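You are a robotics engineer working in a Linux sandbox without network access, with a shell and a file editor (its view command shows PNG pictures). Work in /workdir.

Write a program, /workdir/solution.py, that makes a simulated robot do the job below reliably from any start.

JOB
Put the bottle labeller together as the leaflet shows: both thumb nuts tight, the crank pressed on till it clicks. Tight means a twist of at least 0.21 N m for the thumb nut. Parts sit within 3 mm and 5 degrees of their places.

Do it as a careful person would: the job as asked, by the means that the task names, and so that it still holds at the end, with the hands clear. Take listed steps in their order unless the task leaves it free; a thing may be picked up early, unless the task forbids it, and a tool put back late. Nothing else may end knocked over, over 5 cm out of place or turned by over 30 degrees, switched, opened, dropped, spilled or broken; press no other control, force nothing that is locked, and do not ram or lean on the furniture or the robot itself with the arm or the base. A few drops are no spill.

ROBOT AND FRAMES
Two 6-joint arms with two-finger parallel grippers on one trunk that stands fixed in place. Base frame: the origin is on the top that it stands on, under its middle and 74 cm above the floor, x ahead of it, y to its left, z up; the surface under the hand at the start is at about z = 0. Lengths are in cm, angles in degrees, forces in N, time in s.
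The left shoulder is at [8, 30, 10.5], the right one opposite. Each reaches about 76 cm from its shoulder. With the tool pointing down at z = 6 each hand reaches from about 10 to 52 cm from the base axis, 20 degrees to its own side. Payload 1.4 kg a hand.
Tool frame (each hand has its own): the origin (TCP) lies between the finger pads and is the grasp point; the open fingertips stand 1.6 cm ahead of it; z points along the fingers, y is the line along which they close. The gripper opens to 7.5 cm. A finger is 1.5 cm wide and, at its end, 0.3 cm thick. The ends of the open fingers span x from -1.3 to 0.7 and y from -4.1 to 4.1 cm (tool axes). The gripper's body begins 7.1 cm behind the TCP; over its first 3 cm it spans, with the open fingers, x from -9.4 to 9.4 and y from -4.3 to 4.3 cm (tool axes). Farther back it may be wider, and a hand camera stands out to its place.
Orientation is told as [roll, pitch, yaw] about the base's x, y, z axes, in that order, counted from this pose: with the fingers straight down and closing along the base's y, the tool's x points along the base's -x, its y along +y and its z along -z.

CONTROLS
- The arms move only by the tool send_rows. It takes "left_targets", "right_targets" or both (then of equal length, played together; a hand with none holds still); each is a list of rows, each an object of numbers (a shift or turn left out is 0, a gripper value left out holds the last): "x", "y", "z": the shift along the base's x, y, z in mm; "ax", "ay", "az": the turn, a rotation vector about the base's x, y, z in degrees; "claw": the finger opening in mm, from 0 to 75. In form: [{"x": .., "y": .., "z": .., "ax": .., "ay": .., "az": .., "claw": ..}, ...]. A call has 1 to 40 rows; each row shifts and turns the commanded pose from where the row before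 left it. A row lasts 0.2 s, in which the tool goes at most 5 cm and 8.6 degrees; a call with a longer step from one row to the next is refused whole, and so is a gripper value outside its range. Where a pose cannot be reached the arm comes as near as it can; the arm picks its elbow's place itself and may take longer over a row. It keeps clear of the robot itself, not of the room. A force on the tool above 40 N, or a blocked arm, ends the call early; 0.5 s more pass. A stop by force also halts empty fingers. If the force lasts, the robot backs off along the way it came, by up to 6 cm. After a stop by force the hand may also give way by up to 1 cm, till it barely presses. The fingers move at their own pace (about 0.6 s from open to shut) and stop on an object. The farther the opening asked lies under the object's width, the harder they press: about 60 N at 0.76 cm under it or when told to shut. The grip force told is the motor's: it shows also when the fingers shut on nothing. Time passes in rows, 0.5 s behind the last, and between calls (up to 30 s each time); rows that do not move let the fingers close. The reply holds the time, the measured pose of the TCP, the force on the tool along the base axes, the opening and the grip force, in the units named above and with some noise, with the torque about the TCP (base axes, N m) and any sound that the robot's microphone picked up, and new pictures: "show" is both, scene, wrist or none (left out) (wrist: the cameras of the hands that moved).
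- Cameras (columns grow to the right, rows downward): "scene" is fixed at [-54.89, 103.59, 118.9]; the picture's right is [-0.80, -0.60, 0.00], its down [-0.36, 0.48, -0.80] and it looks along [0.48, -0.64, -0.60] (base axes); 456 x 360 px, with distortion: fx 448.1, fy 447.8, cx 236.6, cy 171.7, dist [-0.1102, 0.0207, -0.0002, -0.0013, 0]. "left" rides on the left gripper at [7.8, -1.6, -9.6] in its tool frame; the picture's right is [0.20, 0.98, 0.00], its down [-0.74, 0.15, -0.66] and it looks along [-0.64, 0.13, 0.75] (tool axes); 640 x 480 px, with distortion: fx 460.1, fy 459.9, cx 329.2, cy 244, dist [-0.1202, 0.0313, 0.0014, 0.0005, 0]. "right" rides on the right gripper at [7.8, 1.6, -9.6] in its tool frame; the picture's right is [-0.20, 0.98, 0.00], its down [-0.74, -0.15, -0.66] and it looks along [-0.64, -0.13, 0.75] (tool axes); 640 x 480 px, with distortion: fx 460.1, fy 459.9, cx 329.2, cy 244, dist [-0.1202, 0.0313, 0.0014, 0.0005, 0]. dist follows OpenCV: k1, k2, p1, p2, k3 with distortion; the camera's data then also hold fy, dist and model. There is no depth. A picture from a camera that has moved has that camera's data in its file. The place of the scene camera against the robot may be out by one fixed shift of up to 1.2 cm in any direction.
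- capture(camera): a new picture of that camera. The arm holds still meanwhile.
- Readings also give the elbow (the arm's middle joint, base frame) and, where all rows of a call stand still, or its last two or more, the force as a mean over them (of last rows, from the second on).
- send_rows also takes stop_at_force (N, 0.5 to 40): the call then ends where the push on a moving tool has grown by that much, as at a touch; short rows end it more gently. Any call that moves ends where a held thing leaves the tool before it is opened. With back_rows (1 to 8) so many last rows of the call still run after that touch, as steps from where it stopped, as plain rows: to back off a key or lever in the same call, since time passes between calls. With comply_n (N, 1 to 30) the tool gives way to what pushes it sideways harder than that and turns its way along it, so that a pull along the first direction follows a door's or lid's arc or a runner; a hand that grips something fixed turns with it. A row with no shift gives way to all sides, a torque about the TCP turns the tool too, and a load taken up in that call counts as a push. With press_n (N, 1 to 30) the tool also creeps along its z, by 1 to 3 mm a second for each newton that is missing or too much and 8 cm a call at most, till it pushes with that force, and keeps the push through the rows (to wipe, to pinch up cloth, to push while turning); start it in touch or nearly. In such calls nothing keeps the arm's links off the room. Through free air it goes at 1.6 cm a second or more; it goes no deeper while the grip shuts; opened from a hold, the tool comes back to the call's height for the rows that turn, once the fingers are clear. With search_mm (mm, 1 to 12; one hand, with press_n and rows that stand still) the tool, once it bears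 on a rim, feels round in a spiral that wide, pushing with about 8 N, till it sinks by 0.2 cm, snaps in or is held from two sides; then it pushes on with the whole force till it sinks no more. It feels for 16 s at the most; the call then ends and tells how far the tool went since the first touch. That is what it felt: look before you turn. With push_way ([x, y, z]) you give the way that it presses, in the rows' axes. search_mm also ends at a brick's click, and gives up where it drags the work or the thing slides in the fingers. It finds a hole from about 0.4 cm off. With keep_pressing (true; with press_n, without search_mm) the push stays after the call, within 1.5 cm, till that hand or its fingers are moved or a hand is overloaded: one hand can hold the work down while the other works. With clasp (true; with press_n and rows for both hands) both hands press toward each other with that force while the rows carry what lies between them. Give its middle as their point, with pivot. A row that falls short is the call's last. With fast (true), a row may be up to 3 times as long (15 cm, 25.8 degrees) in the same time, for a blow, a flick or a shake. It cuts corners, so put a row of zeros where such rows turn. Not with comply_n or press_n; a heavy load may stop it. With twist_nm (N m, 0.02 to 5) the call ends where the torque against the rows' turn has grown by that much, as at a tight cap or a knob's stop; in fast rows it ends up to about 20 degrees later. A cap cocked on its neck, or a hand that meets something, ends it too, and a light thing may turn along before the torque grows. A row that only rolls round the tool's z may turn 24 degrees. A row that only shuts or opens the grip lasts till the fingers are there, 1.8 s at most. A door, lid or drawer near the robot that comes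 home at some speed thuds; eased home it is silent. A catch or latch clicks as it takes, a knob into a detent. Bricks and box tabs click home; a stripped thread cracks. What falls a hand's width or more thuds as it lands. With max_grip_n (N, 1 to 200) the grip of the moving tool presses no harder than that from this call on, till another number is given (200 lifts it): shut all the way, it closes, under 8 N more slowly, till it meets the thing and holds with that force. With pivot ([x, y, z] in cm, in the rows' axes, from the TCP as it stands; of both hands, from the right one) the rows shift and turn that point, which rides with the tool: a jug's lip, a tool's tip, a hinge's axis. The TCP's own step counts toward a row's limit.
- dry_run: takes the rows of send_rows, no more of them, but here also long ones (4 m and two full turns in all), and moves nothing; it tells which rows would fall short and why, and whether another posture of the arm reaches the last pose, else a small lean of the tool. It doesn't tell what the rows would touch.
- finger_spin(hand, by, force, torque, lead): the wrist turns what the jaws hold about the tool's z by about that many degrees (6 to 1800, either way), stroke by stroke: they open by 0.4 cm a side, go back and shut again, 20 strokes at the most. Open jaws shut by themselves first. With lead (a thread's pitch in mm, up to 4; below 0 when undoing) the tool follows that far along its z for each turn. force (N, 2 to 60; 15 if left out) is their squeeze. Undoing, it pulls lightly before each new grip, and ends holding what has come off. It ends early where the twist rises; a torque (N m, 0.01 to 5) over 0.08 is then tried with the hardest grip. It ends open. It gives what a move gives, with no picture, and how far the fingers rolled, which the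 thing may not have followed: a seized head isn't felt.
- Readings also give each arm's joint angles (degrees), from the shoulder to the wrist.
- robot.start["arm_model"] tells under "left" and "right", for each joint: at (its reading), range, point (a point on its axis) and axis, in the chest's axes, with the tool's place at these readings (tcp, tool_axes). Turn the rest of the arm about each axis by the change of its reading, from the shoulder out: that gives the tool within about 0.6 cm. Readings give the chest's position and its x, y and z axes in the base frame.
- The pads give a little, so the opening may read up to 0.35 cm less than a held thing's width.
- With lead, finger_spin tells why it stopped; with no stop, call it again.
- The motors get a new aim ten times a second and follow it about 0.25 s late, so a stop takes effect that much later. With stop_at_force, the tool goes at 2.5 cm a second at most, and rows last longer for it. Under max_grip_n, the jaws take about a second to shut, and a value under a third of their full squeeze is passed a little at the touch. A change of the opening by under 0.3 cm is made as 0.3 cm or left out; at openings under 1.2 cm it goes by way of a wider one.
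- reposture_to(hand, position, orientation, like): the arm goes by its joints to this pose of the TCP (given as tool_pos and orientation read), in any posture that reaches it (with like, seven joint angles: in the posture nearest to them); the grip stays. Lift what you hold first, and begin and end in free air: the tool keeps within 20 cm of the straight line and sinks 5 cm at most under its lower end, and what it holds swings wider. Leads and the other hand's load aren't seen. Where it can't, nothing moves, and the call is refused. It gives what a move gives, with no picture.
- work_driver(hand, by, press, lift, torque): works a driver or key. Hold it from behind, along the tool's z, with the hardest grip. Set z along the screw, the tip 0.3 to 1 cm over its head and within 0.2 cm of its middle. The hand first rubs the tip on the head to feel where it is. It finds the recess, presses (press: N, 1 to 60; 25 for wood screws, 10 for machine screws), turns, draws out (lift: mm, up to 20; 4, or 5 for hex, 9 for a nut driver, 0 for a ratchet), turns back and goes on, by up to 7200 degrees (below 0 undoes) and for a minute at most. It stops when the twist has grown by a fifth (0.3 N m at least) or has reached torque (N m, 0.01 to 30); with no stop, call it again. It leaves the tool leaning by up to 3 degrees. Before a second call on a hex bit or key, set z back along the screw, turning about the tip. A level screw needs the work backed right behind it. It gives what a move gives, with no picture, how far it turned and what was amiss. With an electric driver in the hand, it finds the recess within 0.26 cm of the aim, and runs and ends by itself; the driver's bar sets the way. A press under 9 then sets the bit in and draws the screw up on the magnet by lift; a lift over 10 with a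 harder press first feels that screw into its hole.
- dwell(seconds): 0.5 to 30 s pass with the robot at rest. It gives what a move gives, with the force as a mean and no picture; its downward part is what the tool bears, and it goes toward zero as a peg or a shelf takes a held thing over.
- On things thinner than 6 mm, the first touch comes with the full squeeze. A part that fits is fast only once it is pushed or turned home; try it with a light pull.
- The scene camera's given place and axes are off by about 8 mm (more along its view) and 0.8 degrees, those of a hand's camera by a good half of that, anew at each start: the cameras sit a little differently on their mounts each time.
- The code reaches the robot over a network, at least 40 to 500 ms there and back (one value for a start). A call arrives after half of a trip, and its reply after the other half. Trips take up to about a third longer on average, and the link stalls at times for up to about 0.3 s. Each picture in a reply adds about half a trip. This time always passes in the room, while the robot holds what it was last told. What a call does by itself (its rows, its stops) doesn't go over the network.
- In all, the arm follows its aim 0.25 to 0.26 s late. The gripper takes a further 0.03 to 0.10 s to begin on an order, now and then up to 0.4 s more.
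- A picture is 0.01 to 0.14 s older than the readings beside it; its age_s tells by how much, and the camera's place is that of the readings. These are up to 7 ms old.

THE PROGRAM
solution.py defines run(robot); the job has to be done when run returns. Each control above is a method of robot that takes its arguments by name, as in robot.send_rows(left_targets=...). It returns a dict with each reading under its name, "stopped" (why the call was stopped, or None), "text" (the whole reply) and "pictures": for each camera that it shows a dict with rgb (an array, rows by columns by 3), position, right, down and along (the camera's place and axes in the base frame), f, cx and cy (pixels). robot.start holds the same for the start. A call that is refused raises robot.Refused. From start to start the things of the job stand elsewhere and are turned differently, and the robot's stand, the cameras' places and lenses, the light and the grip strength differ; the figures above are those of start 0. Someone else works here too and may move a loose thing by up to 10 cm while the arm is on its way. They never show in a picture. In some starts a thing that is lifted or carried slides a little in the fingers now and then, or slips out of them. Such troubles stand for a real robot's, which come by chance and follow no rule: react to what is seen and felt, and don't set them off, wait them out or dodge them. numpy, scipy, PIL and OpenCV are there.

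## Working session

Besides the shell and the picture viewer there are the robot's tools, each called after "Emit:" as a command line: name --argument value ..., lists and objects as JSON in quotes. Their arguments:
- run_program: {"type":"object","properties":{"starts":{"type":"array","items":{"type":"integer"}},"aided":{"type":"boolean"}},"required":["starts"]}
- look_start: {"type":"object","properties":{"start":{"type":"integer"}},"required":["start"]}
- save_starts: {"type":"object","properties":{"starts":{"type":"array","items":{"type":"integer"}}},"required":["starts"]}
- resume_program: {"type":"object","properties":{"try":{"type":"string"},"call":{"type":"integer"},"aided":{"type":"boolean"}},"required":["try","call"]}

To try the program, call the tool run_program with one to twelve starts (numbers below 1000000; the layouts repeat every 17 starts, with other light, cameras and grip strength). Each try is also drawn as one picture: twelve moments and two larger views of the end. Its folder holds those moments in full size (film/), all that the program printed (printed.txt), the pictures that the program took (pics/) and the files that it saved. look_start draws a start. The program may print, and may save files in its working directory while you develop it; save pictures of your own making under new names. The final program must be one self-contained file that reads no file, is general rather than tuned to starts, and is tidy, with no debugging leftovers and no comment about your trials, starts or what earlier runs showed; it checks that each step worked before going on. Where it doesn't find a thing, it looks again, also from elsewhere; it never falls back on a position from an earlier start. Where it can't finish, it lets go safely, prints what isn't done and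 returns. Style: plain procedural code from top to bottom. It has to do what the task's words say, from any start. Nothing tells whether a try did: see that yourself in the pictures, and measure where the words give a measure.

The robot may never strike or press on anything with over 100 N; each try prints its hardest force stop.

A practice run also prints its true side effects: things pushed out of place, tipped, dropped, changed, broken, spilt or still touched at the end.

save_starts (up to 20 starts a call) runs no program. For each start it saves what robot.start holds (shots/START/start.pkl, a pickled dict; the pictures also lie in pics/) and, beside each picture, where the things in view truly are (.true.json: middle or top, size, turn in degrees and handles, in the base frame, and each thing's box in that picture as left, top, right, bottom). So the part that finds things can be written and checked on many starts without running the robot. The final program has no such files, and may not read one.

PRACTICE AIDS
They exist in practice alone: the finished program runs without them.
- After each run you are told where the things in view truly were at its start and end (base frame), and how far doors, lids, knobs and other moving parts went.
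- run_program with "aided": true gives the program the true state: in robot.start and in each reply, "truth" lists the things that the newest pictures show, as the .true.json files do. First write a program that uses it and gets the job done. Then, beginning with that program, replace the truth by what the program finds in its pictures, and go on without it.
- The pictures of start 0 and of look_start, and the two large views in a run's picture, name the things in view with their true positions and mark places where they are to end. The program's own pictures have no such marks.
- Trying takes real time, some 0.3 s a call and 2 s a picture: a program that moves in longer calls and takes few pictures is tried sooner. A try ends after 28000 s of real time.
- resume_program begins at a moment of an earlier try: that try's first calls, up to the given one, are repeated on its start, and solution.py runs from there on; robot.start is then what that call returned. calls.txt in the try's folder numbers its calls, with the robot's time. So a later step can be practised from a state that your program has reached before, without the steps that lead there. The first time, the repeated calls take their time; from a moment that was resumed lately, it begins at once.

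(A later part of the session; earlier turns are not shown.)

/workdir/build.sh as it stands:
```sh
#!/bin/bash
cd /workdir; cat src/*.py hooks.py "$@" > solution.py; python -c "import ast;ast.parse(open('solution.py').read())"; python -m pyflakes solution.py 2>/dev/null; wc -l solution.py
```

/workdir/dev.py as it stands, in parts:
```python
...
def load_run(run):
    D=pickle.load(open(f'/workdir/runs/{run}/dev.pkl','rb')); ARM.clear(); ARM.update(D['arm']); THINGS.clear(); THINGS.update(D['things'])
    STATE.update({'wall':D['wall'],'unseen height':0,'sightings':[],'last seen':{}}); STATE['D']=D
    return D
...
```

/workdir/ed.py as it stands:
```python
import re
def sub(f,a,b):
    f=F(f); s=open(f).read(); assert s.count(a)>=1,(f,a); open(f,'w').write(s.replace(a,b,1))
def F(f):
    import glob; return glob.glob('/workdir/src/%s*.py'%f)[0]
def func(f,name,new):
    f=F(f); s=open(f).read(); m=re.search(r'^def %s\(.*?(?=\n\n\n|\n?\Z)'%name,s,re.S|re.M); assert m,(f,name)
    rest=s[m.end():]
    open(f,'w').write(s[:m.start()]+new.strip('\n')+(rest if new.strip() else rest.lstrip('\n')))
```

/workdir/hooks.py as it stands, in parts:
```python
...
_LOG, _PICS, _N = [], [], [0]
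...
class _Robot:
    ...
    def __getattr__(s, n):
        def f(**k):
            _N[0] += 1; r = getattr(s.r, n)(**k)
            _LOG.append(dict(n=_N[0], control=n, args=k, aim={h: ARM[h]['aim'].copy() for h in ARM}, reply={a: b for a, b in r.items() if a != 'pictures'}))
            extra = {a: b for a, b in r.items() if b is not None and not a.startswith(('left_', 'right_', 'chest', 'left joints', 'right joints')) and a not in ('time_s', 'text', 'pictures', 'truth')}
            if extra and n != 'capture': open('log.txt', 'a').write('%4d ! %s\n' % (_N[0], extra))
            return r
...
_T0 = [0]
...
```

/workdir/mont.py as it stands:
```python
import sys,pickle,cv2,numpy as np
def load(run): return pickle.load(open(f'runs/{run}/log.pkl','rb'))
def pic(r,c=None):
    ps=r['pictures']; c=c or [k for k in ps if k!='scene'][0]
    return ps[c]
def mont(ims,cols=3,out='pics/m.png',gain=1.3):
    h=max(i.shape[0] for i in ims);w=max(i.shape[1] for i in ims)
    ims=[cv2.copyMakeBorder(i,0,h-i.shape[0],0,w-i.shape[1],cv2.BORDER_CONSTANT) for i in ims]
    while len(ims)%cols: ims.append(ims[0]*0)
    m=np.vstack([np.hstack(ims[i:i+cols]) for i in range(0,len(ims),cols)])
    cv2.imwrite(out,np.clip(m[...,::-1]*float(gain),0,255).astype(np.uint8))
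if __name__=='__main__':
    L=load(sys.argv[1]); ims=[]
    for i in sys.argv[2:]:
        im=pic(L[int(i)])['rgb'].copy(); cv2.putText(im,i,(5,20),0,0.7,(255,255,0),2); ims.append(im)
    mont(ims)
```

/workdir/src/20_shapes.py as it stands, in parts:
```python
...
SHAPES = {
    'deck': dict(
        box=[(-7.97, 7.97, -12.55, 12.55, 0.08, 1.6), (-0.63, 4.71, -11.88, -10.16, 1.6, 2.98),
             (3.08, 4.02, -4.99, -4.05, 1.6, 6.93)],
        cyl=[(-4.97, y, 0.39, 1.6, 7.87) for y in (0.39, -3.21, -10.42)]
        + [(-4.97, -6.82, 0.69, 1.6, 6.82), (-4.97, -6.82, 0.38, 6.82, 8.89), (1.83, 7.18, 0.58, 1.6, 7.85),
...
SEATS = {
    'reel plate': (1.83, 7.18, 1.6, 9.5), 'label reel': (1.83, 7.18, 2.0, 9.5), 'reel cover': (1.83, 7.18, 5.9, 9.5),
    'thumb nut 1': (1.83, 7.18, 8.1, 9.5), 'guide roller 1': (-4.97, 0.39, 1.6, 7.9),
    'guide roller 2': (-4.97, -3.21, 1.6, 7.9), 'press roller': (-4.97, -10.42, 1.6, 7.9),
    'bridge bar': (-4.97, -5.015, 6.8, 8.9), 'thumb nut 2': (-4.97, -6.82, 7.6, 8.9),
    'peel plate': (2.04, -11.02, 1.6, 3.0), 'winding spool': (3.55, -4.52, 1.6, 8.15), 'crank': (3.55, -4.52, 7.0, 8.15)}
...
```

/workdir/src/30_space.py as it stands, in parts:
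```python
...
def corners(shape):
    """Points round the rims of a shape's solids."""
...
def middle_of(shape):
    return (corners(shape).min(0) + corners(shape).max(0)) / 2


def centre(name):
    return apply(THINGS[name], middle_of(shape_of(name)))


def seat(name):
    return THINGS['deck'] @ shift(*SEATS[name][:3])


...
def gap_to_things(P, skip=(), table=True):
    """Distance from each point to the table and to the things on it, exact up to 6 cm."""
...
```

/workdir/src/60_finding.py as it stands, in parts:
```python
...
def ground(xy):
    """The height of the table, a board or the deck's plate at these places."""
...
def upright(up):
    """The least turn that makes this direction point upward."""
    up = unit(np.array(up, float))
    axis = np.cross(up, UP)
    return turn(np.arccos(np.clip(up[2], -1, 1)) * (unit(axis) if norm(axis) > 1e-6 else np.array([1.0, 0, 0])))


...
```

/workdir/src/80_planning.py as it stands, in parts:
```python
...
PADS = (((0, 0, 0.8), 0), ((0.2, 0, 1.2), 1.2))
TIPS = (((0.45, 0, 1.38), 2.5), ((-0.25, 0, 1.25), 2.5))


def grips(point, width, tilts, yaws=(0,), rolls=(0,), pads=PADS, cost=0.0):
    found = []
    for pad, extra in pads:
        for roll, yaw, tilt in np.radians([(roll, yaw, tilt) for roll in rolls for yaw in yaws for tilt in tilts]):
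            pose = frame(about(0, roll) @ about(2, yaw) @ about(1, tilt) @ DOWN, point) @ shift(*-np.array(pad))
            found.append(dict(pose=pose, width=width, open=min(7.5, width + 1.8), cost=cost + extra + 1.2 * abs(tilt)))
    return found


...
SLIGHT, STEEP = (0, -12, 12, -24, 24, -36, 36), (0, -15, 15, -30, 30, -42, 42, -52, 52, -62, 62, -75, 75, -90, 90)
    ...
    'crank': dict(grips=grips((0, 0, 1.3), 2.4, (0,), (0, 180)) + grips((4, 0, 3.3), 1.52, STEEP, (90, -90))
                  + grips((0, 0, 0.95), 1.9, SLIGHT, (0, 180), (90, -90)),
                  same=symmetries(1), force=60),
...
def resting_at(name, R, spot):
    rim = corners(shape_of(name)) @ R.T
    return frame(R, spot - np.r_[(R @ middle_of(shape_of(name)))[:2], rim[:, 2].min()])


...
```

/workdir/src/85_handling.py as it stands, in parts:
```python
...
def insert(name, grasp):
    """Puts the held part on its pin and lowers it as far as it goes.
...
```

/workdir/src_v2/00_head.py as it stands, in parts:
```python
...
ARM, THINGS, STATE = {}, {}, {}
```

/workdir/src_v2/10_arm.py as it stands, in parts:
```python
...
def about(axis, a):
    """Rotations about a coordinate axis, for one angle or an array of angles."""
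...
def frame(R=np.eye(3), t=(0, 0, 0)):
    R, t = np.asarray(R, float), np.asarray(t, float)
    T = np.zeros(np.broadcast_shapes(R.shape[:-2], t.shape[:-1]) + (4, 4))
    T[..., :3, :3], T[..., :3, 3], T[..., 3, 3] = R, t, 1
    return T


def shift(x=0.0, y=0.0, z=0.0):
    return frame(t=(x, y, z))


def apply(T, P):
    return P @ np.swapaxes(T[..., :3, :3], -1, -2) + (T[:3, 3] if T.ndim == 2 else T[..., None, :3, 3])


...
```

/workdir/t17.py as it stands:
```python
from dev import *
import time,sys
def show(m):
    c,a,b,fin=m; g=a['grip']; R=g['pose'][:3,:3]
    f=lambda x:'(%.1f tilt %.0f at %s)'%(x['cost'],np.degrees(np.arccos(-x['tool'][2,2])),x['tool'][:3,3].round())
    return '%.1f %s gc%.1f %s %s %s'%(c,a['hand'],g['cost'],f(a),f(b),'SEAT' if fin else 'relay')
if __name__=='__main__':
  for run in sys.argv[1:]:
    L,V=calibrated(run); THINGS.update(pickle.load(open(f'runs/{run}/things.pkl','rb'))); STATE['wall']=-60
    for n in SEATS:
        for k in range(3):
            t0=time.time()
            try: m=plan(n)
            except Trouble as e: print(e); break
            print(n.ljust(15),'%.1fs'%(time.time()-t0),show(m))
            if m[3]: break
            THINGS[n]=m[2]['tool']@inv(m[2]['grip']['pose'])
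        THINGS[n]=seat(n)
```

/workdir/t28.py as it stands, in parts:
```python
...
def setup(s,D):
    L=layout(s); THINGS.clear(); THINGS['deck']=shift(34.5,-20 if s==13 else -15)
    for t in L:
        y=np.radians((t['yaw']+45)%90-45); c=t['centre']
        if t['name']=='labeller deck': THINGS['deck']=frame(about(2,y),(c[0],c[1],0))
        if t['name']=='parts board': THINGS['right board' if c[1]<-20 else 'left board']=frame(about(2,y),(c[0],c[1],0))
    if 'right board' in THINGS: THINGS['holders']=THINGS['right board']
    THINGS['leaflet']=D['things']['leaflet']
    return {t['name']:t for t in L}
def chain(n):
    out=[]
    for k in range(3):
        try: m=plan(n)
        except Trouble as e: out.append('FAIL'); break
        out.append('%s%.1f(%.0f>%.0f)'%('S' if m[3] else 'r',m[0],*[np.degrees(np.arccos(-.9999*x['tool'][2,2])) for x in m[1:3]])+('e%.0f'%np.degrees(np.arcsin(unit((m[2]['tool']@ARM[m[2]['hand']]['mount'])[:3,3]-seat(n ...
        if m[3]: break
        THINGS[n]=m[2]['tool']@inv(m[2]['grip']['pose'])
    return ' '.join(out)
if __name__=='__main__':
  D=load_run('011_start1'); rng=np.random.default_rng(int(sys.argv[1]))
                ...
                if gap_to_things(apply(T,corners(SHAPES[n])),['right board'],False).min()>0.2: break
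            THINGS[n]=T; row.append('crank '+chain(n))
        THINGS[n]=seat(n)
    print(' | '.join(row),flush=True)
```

```bash
cd /workdir && python - <<'E'
s=open('t28.py').read()
s=s.replace("""    THINGS['leaflet']=D['things']['leaflet']
""","""    THINGS['leaflet']=D['things']['leaflet']
    for t in L:
        if t['name']=='leaflet':
            R=about(2,np.radians(t['yaw']+90))@about(1,-np.radians(54.5)); THINGS['leaflet']=shift(-.6)@frame(R,np.array(t['centre'])-R@middle_of(SHAPES['leaflet']))
    STATE['wall']=min([-58.5,apply(THINGS['right board'],corners(SHAPES['right board']))[:,1].min()]+[t['centre'][1]-2.5 for t in L if t['centre'][0]>30])-1.5
""")
s=s.replace("THINGS[n]=T; row.append('crank '+chain(n))","THINGS[n]=T; row.append('crank '+chain(n))\n            if 'FAIL' in row[-1]: FAILS.append((s,T))")
s=s.replace("if __name__=='__main__':","FAILS=[]\nif __name__=='__main__':").replace("for k in range(3):\n            c=","for k in range(5):\n            c=")
s+="  pickle.dump(FAILS,open('/tmp/fails%s.pkl'%sys.argv[1],'wb'))\n"
open('t28.py','w').write(s)
E
(timeout 550 python t28.py 0 > /tmp/a0.txt 2>&1 &) ; timeout 550 python t28.py 1 > /tmp/a1.txt 2>&1; sleep 15; cat /tmp/a0.txt /tmp/a1.txt | cut -c1-330
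```

```text
0 | [ 34. -15.] | 240 deg m10 | 246 deg m12 | peel S0.9(24>24)e43 | flat r19.9(15>15) S7.3(38>52)e77 | crank FAIL | crank S5.7(38>52)e68 y-0 | crank FAIL | crank FAIL | crank FAIL
2 | [ 34. -15.] | 240 deg m10 | 246 deg m12 | peel S2.0(36>36)e34 | flat S7.3(38>52)e77 | crank S2.8(38>52)e68 y-0 | crank r13.2(18>18) S5.5(38>52)e75 y180 | crank S2.8(38>52)e68 y-0 | crank r9.3(6>6) S2.9(38>52)e68 y-0 | crank r9.5(6>6) S2.9(38>52)e68 y-0
4 | [ 34. -15.] | 240 deg m10 | 246 deg m12 | peel S1.0(24>24)e43 | flat S7.4(38>52)e77 | crank r9.4(6>6) S2.9(38>52)e68 y-0 | crank S5.4(38>52)e75 y180 | crank S6.1(38>52)e75 y180 | crank r9.6(6>6) S3.2(38>52)e68 y-0 | crank r9.5(6>6) S3.1(38>52)e68 y-0
6 | [ 34. -15.] | 240 deg m10 | 246 deg m12 | peel S0.9(24>24)e43 | flat r19.7(28>28) S7.3(38>52)e77 | crank S6.3(38>52)e75 y180 | crank S5.1(29>62)e5 y60 | crank r9.2(6>6) S2.8(38>52)e68 y-0 | crank r9.4(6>6) S2.9(38>52)e68 y-0 | crank S3.5(38>52)e68 y-0
8 | [ 34. -15.] | 240 deg m10 | 246 deg m12 | peel S0.9(24>24)e43 | flat S7.9(38>52)e77 | crank S5.4(38>52)e75 y180 | crank r11.1(6>6) S4.4(48>42)e70 y90 | crank r10.5(6>6) S3.8(38>52)e15 y60 | crank S3.3(38>52)e68 y-0 | crank r11.2(6>6) S4.4(48>42)e70 y90
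10 | [ 34. -15.] | 240 deg m10 | 246 deg m12 | peel S0.9(24>24)e43 | flat r19.9(15>15) S7.4(38>52)e77 | crank S2.8(38>52)e68 y-0 | crank r11.4(6>6) S5.0(29>62)e6 y90 | crank r11.6(18>18) S4.4(48>42)e70 y90 | crank r11.2(6>6) S4.4(48>42)e70 y90 | crank r11.7(30>30) S4.2(38>52)e15 y60
12 | [ 34. -15.] | 240 deg m10 | 246 deg m12 | peel S0.8(12>12)e53 | flat S7.5(38>52)e77 | crank r12.5(6>6) S4.4(48>42)e70 y90 | crank S4.9(29>62)e63 y0 | crank r12.5(6>6) S4.4(48>42)e70 y90 | crank r9.3(6>6) S2.9(38>52)e68 y-0 | crank r12.5(6>6) S4.4(48>42)e70 y90
14 | [ 34. -15.] | 240 deg m10 | 246 deg m12 | peel S0.9(24>24)e43 | flat S7.3(38>52)e77 | crank S4.3(38>52)e14 y60 | crank r9.3(6>6) S2.9(38>52)e68 y-0 | crank S2.8(38>52)e68 y-0 | crank S2.9(38>52)e68 y-0 | crank r9.3(6>6) S2.9(38>52)e68 y-0
16 | [ 34. -15.] | 240 deg m10 | 246 deg m12 | peel S2.0(36>36)e34 | flat r20.0(15>15) S7.4(38>52)e77 | crank S2.8(38>52)e68 y-0 | crank S4.0(29>62)e63 y0 | crank S5.3(29>62)e5 y-15 | crank r9.3(6>6) S2.9(38>52)e68 y-0 | crank r11.1(6>6) S4.4(48>42)e70 y90
1 | [ 34. -15.] | 240 deg m10 | 246 deg m12 | peel S0.9(24>24)e43 | flat S7.3(38>52)e77 | crank S2.8(48>42)e71 y0 | crank S2.8(48>42)e71 y0 | crank r12.5(6>6) S4.4(48>42)e70 y90 | crank r10.8(6>6) S4.3(48>42)e70 y90 | crank r10.2(6>6) S2.8(38>52)e68 y-0
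3 | [ 34. -15.] | 240 deg m10 | 246 deg m12 | peel S0.9(24>24)e43 | flat r19.9(15>15) S7.3(38>52)e77 | crank r9.3(6>6) S2.9(38>52)e68 y-0 | crank r11.9(6>6) S4.4(48>42)e70 y90 | crank S5.2(48>42)e79 y180 | crank r9.4(6>6) S2.8(38>52)e68 y-0 | crank r10.0(6>6) S3.6(38>52)e15 y60
5 | [ 34. -20.] | 240 deg m12 | 252 deg m13 | peel S1.2(24>24)e43 | flat r20.6(15>15) S8.1(38>52)e77 | crank S5.3(38>52)e14 y60 | crank S5.0(38>52)e68 y-15 | crank S6.4(48>42)e79 y165 | crank S2.9(48>42)e71 y-15 | crank r12.4(6>6) S5.6(29>62)e5 y60
7 | [ 34. -15.] | 240 deg m10 | 246 deg m12 | peel S0.8(12>12)e53 | flat S7.6(38>52)e77 | crank S3.0(38>52)e68 y-0 | crank S5.0(29>62)e5 y60 | crank r9.9(6>6) S3.6(38>52)e15 y60 | crank r9.9(6>6) S3.6(38>52)e15 y60 | crank S2.9(38>52)e68 y-0
9 | [ 34. -15.] | 240 deg m10 | 246 deg m12 | peel S0.9(24>24)e43 | flat S7.7(38>52)e77 | crank S8.0(38>52)e74 y180 | crank FAIL | crank r12.5(16>16) S2.9(38>52)e68 y-0 | crank r9.7(6>6) S3.2(38>52)e68 y-0 | crank S5.6(29>62)e63 y0
11 | [ 34. -20.] | 240 deg m12 | 252 deg m13 | peel S2.0(36>36)e34 | flat r20.7(15>15) S8.1(38>52)e77 | crank r9.7(6>6) S3.0(38>52)e68 y-15 | crank r12.6(6>6) S2.9(38>52)e68 y-15 | crank S2.8(38>52)e68 y-15 | crank r13.5(6>6) S5.5(29>62)e5 y60 | crank S8.2(38>52)e74 y180
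13 | [ 34. -20.] | 240 deg m12 | 252 deg m13 | peel S1.2(24>24)e43 | flat r20.6(38>38) S8.2(38>52)e77 | crank r11.8(6>6) S5.4(29>62)e5 y60 | crank S5.2(29>62)e5 y60 | crank r9.9(6>6) S3.5(38>52)e68 y-15 | crank r13.4(18>18) S5.5(29>62)e5 y60 | crank S2.9(38>52)e68 y-15
15 | [ 34. -15.] | 240 deg m10 | 246 deg m12 | peel S0.8(12>12)e53 | flat r19.9(15>15) S7.4(38>52)e77 | crank r10.0(18>18) S2.9(38>52)e68 y-0 | crank S4.9(38>52)e14 y60 | crank S5.4(38>52)e75 y180 | crank S5.1(48>42)e79 y180 | crank S2.8(38>52)e68 y-0
```

```bash
cd /workdir && ls runs/005_start0 runs/004_start0 runs/003_start0; cat > /tmp/t.py <<'E'
import sys; sys.path.insert(0,'/workdir')
from dev import *
for run in ('005_start0',):
    try:
        D=load_run(run); print(run,D['wall'],{k:centre(k).round(1) for k in THINGS}); print(THINGS.get('crank'))
    except Exception as e: print(e)
E
python /tmp/t.py; ls runs/*/things.pkl
```

```text
runs/003_start0:
calls.txt
film
film.png
log.pkl
pics
printed.txt
solution.py

runs/004_start0:
calls.txt
film
film.png
log.pkl
pics
printed.txt
solution.py

runs/005_start0:
calls.txt
film
film.png
log.pkl
pics
printed.txt
solution.py
[Errno 2] No such file or directory: '/workdir/runs/005_start0/dev.pkl'
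runs/008_start14/things.pkl
runs/008_start16/things.pkl
runs/008_start9/things.pkl
```

Emit:
look_start --start 0

```text
time_s: 0.0
left_tool_pos: [39.78, 29.62, 11.48]
left_orientation: [-0.3, 0.7, 0.1]
left_force: [0.3, -0.4, 0.7]
left_moment: [-0.03, 0.01, -0.01]
left_gripper_width: 7.5
left_finger_force: 0.1
left_joint angles: [0.4, 25.3, 0.0, 76.0, 79.4, 89.7, 0.5]
left_elbow: [19.31, 29.9, 34.41]
right_tool_pos: [20.6, -52.06, 11.96]
right_orientation: [-0.6, 0.2, -0.1]
right_force: [-0.7, 0.0, 0.0]
right_moment: [0.01, 0.01, -0.01]
right_gripper_width: 7.5
right_finger_force: 0.0
right_joint angles: [-49.0, 3.9, 0.0, 101.8, 74.0, 90.5, -48.8]
right_elbow: [8.5, -32.91, 36.78]
chest position: [-0.01, 0.0, 10.49]
chest axes: [[1.0, 0.0, 0.0], [0.0, 1.0, 0.0], [0.0, 0.0, 1.0]]
pictures: runs/013_start0/pics/000_scene.png, runs/013_start0/pics/000_right.png, runs/013_start0/pics/000_left.png
```

```bash
cd /workdir && cat mont.py; python - <<'E'
import pickle
for run in ('005_start0','004_start0'):
    L=pickle.load(open(f'runs/{run}/log.pkl','rb'))
    for i,r in enumerate(L[1:],1):
        if 'pictures' in r and 'right' in r['pictures']:
            t=[x for x in r.get('truth',[]) if x['name']=='crank']
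            print(run,i,r.get('tag'),r.get('of'),[round(x) for x in r['pictures']['right']['position']],bool(t))
E
```

```text
import sys,pickle,cv2,numpy as np
def load(run): return pickle.load(open(f'runs/{run}/log.pkl','rb'))
def pic(r,c=None):
    ps=r['pictures']; c=c or [k for k in ps if k!='scene'][0]
    return ps[c]
def mont(ims,cols=3,out='pics/m.png',gain=1.3):
    h=max(i.shape[0] for i in ims);w=max(i.shape[1] for i in ims)
    ims=[cv2.copyMakeBorder(i,0,h-i.shape[0],0,w-i.shape[1],cv2.BORDER_CONSTANT) for i in ims]
    while len(ims)%cols: ims.append(ims[0]*0)
    m=np.vstack([np.hstack(ims[i:i+cols]) for i in range(0,len(ims),cols)])
    cv2.imwrite(out,np.clip(m[...,::-1]*float(gain),0,255).astype(np.uint8))
if __name__=='__main__':
    L=load(sys.argv[1]); ims=[]
    for i in sys.argv[2:]:
        im=pic(L[int(i)])['rgb'].copy(); cv2.putText(im,i,(5,20),0,0.7,(255,255,0),2); ims.append(im)
    mont(ims)
005_start0 2 None None [22, -20, 25] True
005_start0 3 None None [21, -24, 24] True
005_start0 4 None None [18, -22, 25] True
005_start0 5 None None [20, -24, 26] True
005_start0 6 None None [29, -27, 24] True
005_start0 7 None None [30, -3, 25] True
005_start0 8 None None [24, -11, 25] True
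005_start0 9 None None [21, -32, 23] True
005_start0 10 None None [29, -32, 23] True
005_start0 11 None None [16, -11, 23] True
005_start0 12 None None [24, -7, 24] True
005_start0 13 None None [14, -18, 22] True
005_start0 14 None None [22, -13, 25] True
005_start0 15 None None [19, -25, 24] True
005_start0 16 None None [20, -16, 25] True
005_start0 17 None None [31, -32, 26] True
005_start0 18 None None [22, -6, 24] True
005_start0 19 None None [17, -16, 22] True
005_start0 20 None None [30, -28, 24] True
005_start0 21 None None [29, -27, 26] True
005_start0 22 None None [25, -30, 25] True
005_start0 23 None None [28, -28, 24] True
005_start0 24 None None [26, -32, 24] True
005_start0 25 None None [19, -23, 24] True
005_start0 26 None None [25, -27, 25] True
005_start0 27 None None [24, -10, 26] True
005_start0 28 None None [19, -16, 24] True
005_start0 31 None None [6, -6, 15] True
005_start0 32 None None [6, -6, 15] True
005_start0 33 None None [6, -6, 15] True
005_start0 34 None None [6, -6, 15] True
005_start0 35 None None [6, -6, 15] True
004_start0 1 None None [25, -39, 22] True
004_start0 2 None None [34, -40, 20] True
004_start0 3 None None [34, -50, 20] True
004_start0 4 None None [35, -48, 19] True
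004_start0 5 None None [28, -39, 23] True
004_start0 6 None None [26, -18, 23] True
004_start0 7 None None [31, -18, 21] True
004_start0 8 None None [28, -9, 22] True
004_start0 9 None None [32, -15, 22] True
004_start0 10 None None [33, -26, 22] True
004_start0 11 None None [25, -13, 22] True
004_start0 12 None None [25, -17, 18] True
004_start0 13 None None [19, -17, 17] True
004_start0 14 None None [22, -17, 22] True
004_start0 62 None None [22, -9, 23] True
```

```bash
cd /workdir && python mont.py 004_start0 1 2 3 4 && python - <<'E'
import cv2
m=cv2.imread('/workdir/pics/m.png'); h,w=480,640
import numpy as np
t=[m[0:h,0:w],m[0:h,w:2*w],m[0:h,2*w:3*w],m[h:2*h,0:w]]
cv2.imwrite('/workdir/pics/m.png',np.vstack([np.hstack(t[:2]),np.hstack(t[2:])]))
E
```

```text
(no output)
```

View /workdir/pics/m.png

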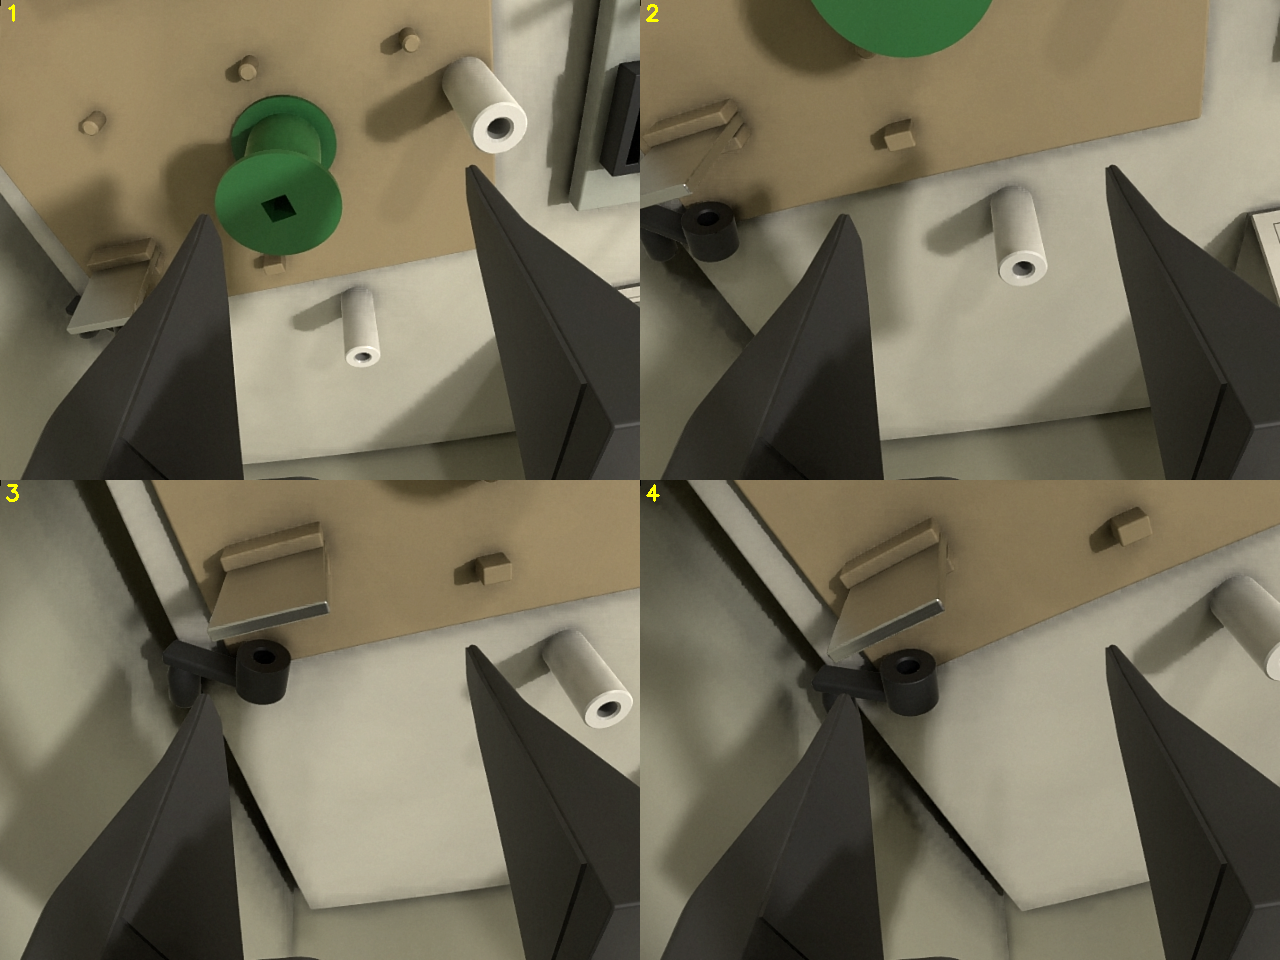

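```bash
cd /workdir && cat > t30.py <<'E'
from t28 import *
D=load_run('011_start1'); n='crank'
for h in ARM: ARM[h]['load']=None
def prep(s):
    setup(s,D)
    for m in list(SEATS)[:-1]: THINGS[m]=seat(m)
F=pickle.load(open('/tmp/fails0.pkl','rb'))+pickle.load(open('/tmp/fails1.pkl','rb'))
R=np.array([[0,-1,0],[0,0,-1],[1,0,0.]]).T
R=about(2,np.radians(-8))@R
F=[(0,frame(R,np.array([45.9,-57.9,1.5])-R@middle_of(SHAPES[n])))]+F
for s,T in F:
    prep(s); THINGS[n]=T
    print(s,'wall %.1f'%STATE['wall'],'hub',apply(T,np.array([0,0,.95])).round(1),'handle',apply(T,np.array([4,0,3.3])).round(1),chain(n))
E
python t30.py
```

```text
0 wall -61.9 hub [ 44.9 -56.    1.5] handle [ 46.7 -60.2   1.5] r12.5(36>36) S3.8(28>62)e63 y0
0 wall -61.9 hub [ 47.8 -59.    1.2] handle [ 44.  -56.3   1.6] FAIL
0 wall -61.9 hub [ 45.3 -55.8   1.2] handle [ 46.9 -60.1   1.6] FAIL
0 wall -61.9 hub [ 47.9 -57.1   1.2] handle [ 43.8 -59.2   1.6] FAIL
0 wall -61.9 hub [ 46.6 -55.8   1.2] handle [ 45.5 -60.3   1.6] FAIL
9 wall -60.0 hub [ 42.3 -32.3   1.2] handle [ 38.2 -30.2   1.6] FAIL
```

```bash
cd /workdir && python - <<'E'
from ed import *
sub('80',"""            found.append(dict(pose=pose, width=width, open=min(7.5, width + 1.8), cost=cost + extra + 1.2 * abs(tilt)))""",
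"""            found.append(dict(pose=pose, width=width, open=min(7.5, width + (1.2 if extra else 1.8)),
                              cost=cost + extra + 1.2 * abs(tilt)))""")
sub('80',"""TIPS = (((0.45, 0, 1.38), 2.5), ((-0.25, 0, 1.25), 2.5))
""","""TIPS = (((0.45, 0, 1.38), 2.5), ((-0.25, 0, 1.25), 2.5))
BRIM = (((0.1, 0, 1.8), 2.5),)
""")
sub('80',"grips((0, 0, 0.95), 1.9, SLIGHT, (0, 180), (90, -90)),","grips((0, 0, 0.95), 1.9, STEEP[:9], (0, 180), (90, -90), PADS + BRIM),")
E
cat >> t30.py <<'E'
rng=np.random.default_rng(5); import time; t0=time.time()
for k in range(60):
    s=int(rng.integers(17)); prep(s)
    while True:
        c=np.r_[rng.uniform([22,STATE['wall']+4],[49,-29]),0]
        R=about(2,rng.uniform(0,7))@upright((0.1,rng.choice([-1,1]),0))
        T=resting_at(n,R,c); g=ground(apply(T,corners(SHAPES[n]))[:,:2])
        if np.ptp(g)>0: continue
        T=shift(z=g[0])@T
        if gap_to_things(apply(T,corners(SHAPES[n])),['right board'],False).min()>0.1: break
    THINGS[n]=T; r=chain(n)
    if 'FAIL' in r: print(s,'wall %.1f'%STATE['wall'],'hub',apply(inv(THINGS['holders'])@T,np.array([0,0,.95])).round(1),'handle',apply(inv(THINGS['holders'])@T,np.array([4,0,3.3])).round(1),r)
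print(time.time()-t0)
E
python t30.py
```

```text
0 wall -61.9 hub [ 44.9 -56.    1.5] handle [ 46.7 -60.2   1.5] r12.4(30>30) S3.7(28>62)e63 y0
0 wall -61.9 hub [ 47.8 -59.    1.2] handle [ 44.  -56.3   1.6] FAIL
0 wall -61.9 hub [ 45.3 -55.8   1.2] handle [ 46.9 -60.1   1.6] FAIL
0 wall -61.9 hub [ 47.9 -57.1   1.2] handle [ 43.8 -59.2   1.6] FAIL
0 wall -61.9 hub [ 46.6 -55.8   1.2] handle [ 45.5 -60.3   1.6] FAIL
9 wall -60.0 hub [ 42.3 -32.3   1.2] handle [ 38.2 -30.2   1.6] r13.0(9>9) S4.4(48>42)e70 y90
73.13718891143799
```

```bash
cd /workdir && python - <<'E'
s=open('hooks.py').read()
s=s.replace("            _N[0] += 1; r = getattr","            if time.time() - _T0[0] > globals().get('_LIMIT', 3300): raise RuntimeError('dev time limit')\n            _N[0] += 1; r = getattr")
open('hooks.py','w').write(s)
E
./build.sh
```

```text
1903 solution.py
```

Emit:
run_program --starts '[102,104,107,109,111,115]'

```text
start 102: the program ran to its end; ended at 2912 s after 1294 calls; force stops 0; side effects: none; picture: runs/014_start102/film.png
truly, at the start (base frame, cm): reel plate middle [48.3, 25.6, 1.8], turned -165.0 degrees; label reel middle [24.9, 24.9, 3.1], turned -79.0 degrees; reel cover middle [45.1, 11.8, 1.9], turned -1.0 degrees; guide roller middle [33.8, -33.8, 3.3], turned -133.0 degrees; guide roller middle [48.4, -41.1, 2.5], turned -111.0 degrees; press roller middle [23.8, -55.2, 3.3], turned -72.0 degrees; bridge bar middle [23.6, -43.7, 2.0], turned -87.0 degrees; peel plate middle [40.6, -53.9, 3.6], turned -87.0 degrees; winding spool middle [35.4, -42.9, 3.5], turned -169.0 degrees; thumb nut middle [20.8, 17.4, 0.8], turned 156.0 degrees; thumb nut middle [38.7, 28.3, 1.2], turned 111.0 degrees; crank middle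 [45.9, -57.9, 1.5], turned -98.0 degrees; parts board middle [32.7, -45.3, 1.1], turned -87.0 degrees; parts board middle [34.5, 14.9, 0.4], turned -92.0 degrees; labeller deck middle [34.5, -15.0, 4.8], turned -90.0 degrees; leaflet middle [60.9, -6.9, 13.3], turned -89.0 degrees
truly, at the end (base frame, cm): reel plate middle [36.3, -7.8, 2.7], turned 178.0 degrees; label reel middle [36.3, -7.8, 4.2], turned -49.0 degrees; reel cover middle [36.3, -7.9, 7.0], turned -30.0 degrees; guide roller middle [29.5, -14.6, 4.1], turned -74.0 degrees; guide roller middle [29.5, -18.2, 4.1], turned -20.0 degrees; press roller middle [29.4, -25.4, 4.1], turned 78.0 degrees; bridge bar middle [29.5, -20.0, 7.2], turned 91.0 degrees; peel plate middle [36.5, -26.0, 4.5], turned 1.0 degrees; winding spool middle [38.0, -19.5, 4.3], turned -90.0 degrees; thumb nut middle [36.3, -7.8, 8.8], turned -33.0 degrees; thumb nut middle [29.5, -21.8, 8.3], turned -10.0 degrees; crank middle [39.8, -19.5, 9.3], turned -90.0 degrees; parts board middle [32.8, -45.3, 1.1], turned -87.0 degrees; labeller deck middle [34.5, -15.0, 4.8], turned -90.0 degrees; parts board middle [34.6, 14.9, 0.4], turned -92.0 degrees
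no free way for the left hand
no free way for the left hand
the left hand was stopped
The thumb nut 1 is tight at 0.37 N m.
The thumb nut 2 is tight at 0.33 N m.
The labeller is put together.
real 1724 s, 1294 calls, 209 pics

start 104: the program ran to its end; ended at 2714 s after 1328 calls; force stops 0; side effects: none; picture: runs/014_start104/film.png
truly, at the start (base frame, cm): reel plate middle [46.9, 25.5, 1.9], turned -145.0 degrees; label reel middle [22.6, 19.2, 3.1], turned -15.0 degrees; reel cover middle [34.9, 9.1, 1.9], turned -19.0 degrees; guide roller middle [31.9, -34.1, 3.3], turned -47.0 degrees; guide roller middle [25.8, -55.4, 3.3], turned 174.0 degrees; press roller middle [49.8, -45.3, 1.5], turned 88.0 degrees; bridge bar middle [23.1, -42.5, 2.0], turned -91.0 degrees; peel plate middle [39.4, -53.9, 3.6], turned -91.0 degrees; winding spool middle [33.0, -44.7, 3.5], turned 161.0 degrees; thumb nut middle [36.4, 24.9, 1.5], turned 97.0 degrees; thumb nut middle [26.1, 9.6, 1.5], turned -97.0 degrees; crank middle [33.1, -52.6, 1.8], turned -145.0 degrees; parts board middle [32.1, -44.7, 1.1], turned -91.0 degrees; parts board middle [32.9, 16.7, 0.4], turned -97.0 degrees; labeller deck middle [34.5, -15.0, 4.8], turned -90.0 degrees; leaflet middle [60.8, -10.1, 13.3], turned -90.0 degrees
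truly, at the end (base frame, cm): reel plate middle [36.4, -7.8, 2.7], turned 177.0 degrees; label reel middle [36.4, -7.8, 4.2], turned 30.0 degrees; reel cover middle [36.3, -7.8, 7.0], turned -34.0 degrees; guide roller middle [29.5, -18.3, 4.1], turned 43.0 degrees; guide roller middle [29.5, -14.6, 4.1], turned -16.0 degrees; press roller middle [29.5, -25.4, 4.1], turned -105.0 degrees; bridge bar middle [29.5, -19.9, 7.2], turned 90.0 degrees; peel plate middle [36.5, -26.0, 4.5], turned -1.0 degrees; winding spool middle [38.0, -19.5, 4.3], turned -180.0 degrees; thumb nut middle [29.5, -21.8, 8.3], turned 174.0 degrees; thumb nut middle [36.3, -7.8, 8.8], turned -2.0 degrees; crank middle [40.0, -19.6, 9.3], turned -92.0 degrees; parts board middle [32.1, -44.7, 1.1], turned -91.0 degrees; labeller deck middle [34.5, -15.0, 4.8], turned -90.0 degrees; parts board middle [32.9, 16.7, 0.4], turned -97.0 degrees
the left hand was stopped on its way
The thumb nut 1 is tight at 0.38 N m.
the right hand was stopped on its way
The thumb nut 2 is tight at 0.37 N m.
the right hand was stopped on its way
the right hand was stopped on its way
the right hand was stopped on its way
the right hand was stopped on its way
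the right hand was stopped on its way
Not in place: crank
real 1598 s, 1328 calls, 225 pics

start 107: the program ran to its end; ended at 3222 s after 2024 calls; force stops 0; side effects: none; picture: runs/014_start107/film.png
truly, at the start (base frame, cm): reel plate middle [42.3, 22.9, 1.8], turned -45.0 degrees; label reel middle [32.3, 0.1, 3.1], turned -177.0 degrees; reel cover middle [20.3, 5.4, 1.5], turned -10.0 degrees; guide roller middle [28.3, -57.4, 3.3], turned -17.0 degrees; guide roller middle [28.1, -62.4, 3.3], turned 47.0 degrees; press roller middle [30.6, -52.5, 3.3], turned 171.0 degrees; bridge bar middle [22.8, -48.9, 2.0], turned -86.0 degrees; peel plate middle [40.0, -58.8, 3.6], turned -86.0 degrees; winding spool middle [37.4, -41.1, 3.5], turned 86.0 degrees; thumb nut middle [40.0, 1.6, 1.5], turned 119.0 degrees; thumb nut middle [25.5, 22.7, 0.8], turned 0.0 degrees; crank middle [43.1, -51.5, 1.8], turned -9.0 degrees; parts board middle [31.9, -50.3, 1.1], turned -86.0 degrees; parts board middle [34.5, 9.0, 0.4], turned -90.0 degrees; labeller deck middle [34.5, -20.0, 4.8], turned -90.0 degrees
truly, at the end (base frame, cm): reel plate middle [36.2, -13.1, 2.7], turned -17.0 degrees; label reel middle [36.3, -13.2, 4.2], turned 164.0 degrees; reel cover middle [36.3, -13.1, 7.0], turned 123.0 degrees; press roller middle [30.6, -52.5, 3.3], turned 171.0 degrees; bridge bar middle [22.8, -48.9, 2.0], turned -86.0 degrees; peel plate middle [40.0, -58.8, 3.6], turned -86.0 degrees; winding spool middle [37.4, -41.1, 3.5], turned 86.0 degrees; thumb nut middle [40.0, 1.6, 1.5], turned 119.0 degrees; thumb nut middle [36.2, -13.1, 8.8], turned 9.0 degrees; crank middle [43.1, -51.5, 1.8], turned -9.0 degrees; parts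 board middle [31.9, -50.3, 1.1], turned -86.0 degrees; labeller deck middle [34.0, -20.2, 4.8], turned -93.0 degrees; parts board middle [34.5, 9.0, 0.4], turned -90.0 degrees
the right hand was stopped while it turned
The thumb nut 1 is tight at 0.35 N m.
a move was refused: row 5 steps farther than a row can; nothing moved
a move was refused: row 5 steps farther than a row can; nothing moved
the guide roller 2 did not go onto its place
a move was refused: row 5 steps farther than a row can; nothing moved
the guide roller 2 did not go onto its place
Not in place: guide roller 2, press roller, bridge bar, thumb nut 2, peel plate, winding spool, crank
real 2157 s, 2024 calls, 140 pics

start 109: the program ran to its end; ended at 2737 s after 1457 calls; force stops 0; side effects: none; picture: runs/014_start109/film.png
truly, at the start (base frame, cm): reel plate middle [39.3, 27.6, 1.9], turned -20.0 degrees; label reel middle [22.0, 8.1, 3.1], turned 83.0 degrees; reel cover middle [22.1, 24.0, 1.9], turned -15.0 degrees; guide roller middle [25.7, -54.4, 3.3], turned -164.0 degrees; guide roller middle [31.3, -29.1, 2.0], turned -143.0 degrees; press roller middle [36.3, -59.9, 1.6], turned 0.0 degrees; bridge bar middle [23.2, -42.8, 2.0], turned -87.0 degrees; peel plate middle [40.3, -52.9, 3.6], turned -87.0 degrees; winding spool middle [41.7, -37.5, 3.5], turned -123.0 degrees; thumb nut middle [32.6, 5.8, 1.5], turned 44.0 degrees; thumb nut middle [28.7, 11.2, 1.5], turned -115.0 degrees; crank middle [35.8, -44.3, 1.8], turned 60.0 degrees; parts board middle [33.2, 17.0, 0.4], turned -90.0 degrees; parts board middle [32.3, -44.3, 1.1], turned -87.0 degrees; leaflet middle [59.6, -7.7, 13.3], turned -93.0 degrees; labeller deck middle [34.5, -15.0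, 4.8], turned -90.0 degrees
truly, at the end (base frame, cm): reel plate middle [36.3, -7.9, 2.7], turned -46.0 degrees; label reel middle [36.3, -7.8, 4.2], turned 39.0 degrees; reel cover middle [36.3, -7.9, 7.0], turned -119.0 degrees; guide roller middle [29.5, -14.7, 4.1], turned -58.0 degrees; guide roller middle [29.5, -18.3, 4.1], turned -151.0 degrees; press roller middle [29.5, -25.4, 4.1], turned 5.0 degrees; bridge bar middle [29.5, -19.9, 7.2], turned 89.0 degrees; peel plate middle [36.5, -26.0, 4.5], turned 0.0 degrees; winding spool middle [38.0, -19.5, 4.3], turned -90.0 degrees; thumb nut middle [29.5, -21.8, 8.3], turned -155.0 degrees; thumb nut middle [36.3, -7.8, 8.8], turned -169.0 degrees; crank middle [39.8, -19.5, 9.3], turned -90.0 degrees; parts board middle [32.3, -44.3, 1.1], turned -87.0 degrees; labeller deck middle [34.5, -15.0, 4.8], turned -90.0 degrees; parts board middle [33.2, 17.0, 0.4], turned -90.0 degrees
The thumb nut 1 is tight at 0.32 N m.
a move was refused: row 5 steps farther than a row can; nothing moved
the right hand was stopped on its way
The thumb nut 2 is tight at 0.34 N m.
the crank does not come to sit in its place
the crank does not come to sit in its place
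The labeller is put together.
real 1698 s, 1457 calls, 271 pics

start 111: the program ran to its end; ended at 4850 s after 2506 calls; force stops 0; side effects: labeller guide1 is still touched; picture: runs/014_start111/film.png
truly, at the start (base frame, cm): reel plate middle [39.6, 26.2, 1.8], turned -129.0 degrees; label reel middle [21.5, 20.2, 3.1], turned 17.0 degrees; reel cover middle [41.2, 9.3, 1.9], turned -50.0 degrees; guide roller middle [29.3, -37.9, 3.3], turned -6.0 degrees; guide roller middle [51.0, -40.6, 1.1], turned -89.0 degrees; press roller middle [36.9, -50.7, 3.3], turned 127.0 degrees; bridge bar middle [25.5, -42.0, 2.0], turned -90.0 degrees; peel plate middle [42.0, -53.0, 3.6], turned -90.0 degrees; winding spool middle [40.3, -38.4, 3.5], turned 159.0 degrees; thumb nut middle [27.5, 13.2, 1.5], turned 90.0 degrees; thumb nut middle [30.9, 7.9, 1.5], turned -80.0 degrees; crank middle [40.5, -31.1, 1.4], turned -6.0 degrees; parts board middle [34.5, -44.0, 1.1], turned -90.0 degrees; parts board middle [33.4, 12.6, 0.4], turned -92.0 degrees; leaflet middle [58.4, 1.0, 13.3], turned -89.0 degrees; labeller deck middle [34.5, -15.0, 4.8], turned -90.0 degrees
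truly, at the end (base frame, cm): reel plate middle [36.3, -7.8, 2.7], turned 86.0 degrees; label reel middle [36.3, -7.8, 4.2], turned -71.0 degrees; reel cover middle [36.3, -7.8, 7.0], turned -65.0 degrees; guide roller middle [29.5, -14.7, 4.1], turned 70.0 degrees; guide roller middle [51.0, -40.6, 1.1], turned -88.0 degrees; press roller middle [36.9, -50.7, 3.3], turned 127.0 degrees; bridge bar middle [25.5, -42.0, 2.0], turned -90.0 degrees; peel plate middle [42.0, -53.0, 3.6], turned -90.0 degrees; winding spool middle [40.3, -38.4, 3.5], turned 159.0 degrees; thumb nut middle [36.3, -7.8, 8.8], turned 171.0 degrees; thumb nut middle [30.9, 7.9, 1.5], turned -80.0 degrees; crank middle [40.5, -31.1, 1.4], turned -6.0 degrees; parts board middle [34.5, -44.0, 1.1], turned -90.0 degrees; labeller deck middle [34.5, -15.0, 4.8], turned -90.0 degrees; parts board middle [33.4, 12.6, 0.4], turned -92.0 degrees; leaflet middle [58.4, 1.0, 13.3], turned -89.0 degrees
the right hand was stopped while it turned
the right hand was stopped while it turned
The thumb nut 1 is tight at 0.33 N m.
Traceback (most recent call last):
  File "solution.py", line 1901, in run
    try: (_resumed if _RESUME else _run)(_Robot(robot))
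         ~~~~~~~~~~~~~~~~~~~~~~~~~~~~~~~^^^^^^^^^^^^^^^
  File "solution.py", line 1840, in run
    while left and managed(mount, 5, left[0]):
                   ~~~~~~~^^^^^^^^^^^^^^^^^^^
  File "solution.py", line 1824, in managed
    step(*arguments)
    ~~~~^^^^^^^^^^^^
  File "solution.py", line 1887, in mount
    _mount(name)
    ~~~~~~^^^^^^
  File "solution.py", line 1771, in mount
    rise(source['hand'])
    ~~~~^^^^^^^^^^^^^^^^
  File "solution.py", line 507, in rise
    slide(hand, shift(*heights[last] * way) @ here, 0.6)
    ~~~~~^^^^^^^^^^^^^^^^^^^^^^^^^^^^^^^^^^^^^^^^^^^^^^^
  File "solution.py", line 473, in slide
    if not send(hand, q, **options):
           ~~~~^^^^^^^^^^^^^^^^^^^^
  File "solution.py", line 386, in send
    reply = call('send_rows', **{hand + '_targets': rows[first:first + 40]}, **options)
  File "solution.py", line 366, in call
    STATE['reply'] = getattr(STATE['robot'], control)(**arguments)
                     ~~~~~~~~~~~~~~~~~~~~~~~~~~~~~~~~^^^^^^^^^^^^^
  File "solution.py", line 1870, in f
    if time.time() - _T0[0] > globals().get('_LIMIT', 3300): raise RuntimeError('dev time limit')
                                                             ^^^^^^^^^^^^^^^^^^^^^^^^^^^^^^^^^^^^
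RuntimeError: dev time limit

real 3300 s, 2506 calls, 113 pics

start 115: the program ran to its end; ended at 2484 s after 1147 calls; force stops 0; side effects: none; picture: runs/014_start115/film.png
truly, at the start (base frame, cm): reel plate middle [46.2, 21.6, 1.8], turned 174.0 degrees; label reel middle [33.5, 22.3, 2.9], turned 8.0 degrees; reel cover middle [36.7, -1.1, 1.9], turned 7.0 degrees; guide roller middle [44.5, -54.9, 3.3], turned -143.0 degrees; guide roller middle [21.6, -34.0, 1.1], turned -177.0 degrees; press roller middle [22.7, -59.7, 3.3], turned -74.0 degrees; bridge bar middle [23.5, -48.7, 2.0], turned -86.0 degrees; peel plate middle [40.7, -58.6, 3.6], turned -86.0 degrees; winding spool middle [38.8, -38.4, 3.5], turned 102.0 degrees; thumb nut middle [23.9, 8.5, 1.5], turned 76.0 degrees; thumb nut middle [47.2, 9.3, 1.5], turned -177.0 degrees; crank middle [35.1, -54.8, 1.8], turned -49.0 degrees; parts board middle [32.6, -50.1, 1.1], turned -86.0 degrees; parts board middle [34.7, 8.4, 0.4], turned -91.0 degrees
truly, at the end (base frame, cm): reel plate middle [36.3, -12.9, 2.7], turned -168.0 degrees; label reel middle [36.3, -12.9, 4.2], turned 39.0 degrees; reel cover middle [36.3, -12.8, 7.0], turned -9.0 degrees; guide roller middle [29.5, -23.2, 4.1], turned -38.0 degrees; guide roller middle [29.5, -19.5, 4.1], turned 45.0 degrees; press roller middle [29.5, -30.4, 4.1], turned 16.0 degrees; bridge bar middle [29.5, -24.9, 7.2], turned 90.0 degrees; peel plate middle [36.4, -31.0, 4.5], turned 0.0 degrees; winding spool middle [38.0, -24.5, 4.3], turned 90.0 degrees; thumb nut middle [36.3, -12.8, 8.8], turned 78.0 degrees; thumb nut middle [29.5, -26.8, 8.3], turned 33.0 degrees; crank middle [39.8, -24.5, 9.3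], turned -91.0 degrees; parts board middle [32.6, -50.1, 1.1], turned -86.0 degrees; labeller deck middle [34.5, -20.0, 4.8], turned -90.0 degrees; parts board middle [34.7, 8.4, 0.4], turned -91.0 degrees
The thumb nut 1 is tight at 0.32 N m.
The thumb nut 2 is tight at 0.32 N m.
The labeller is put together.
real 1450 s, 1147 calls, 182 pics
```

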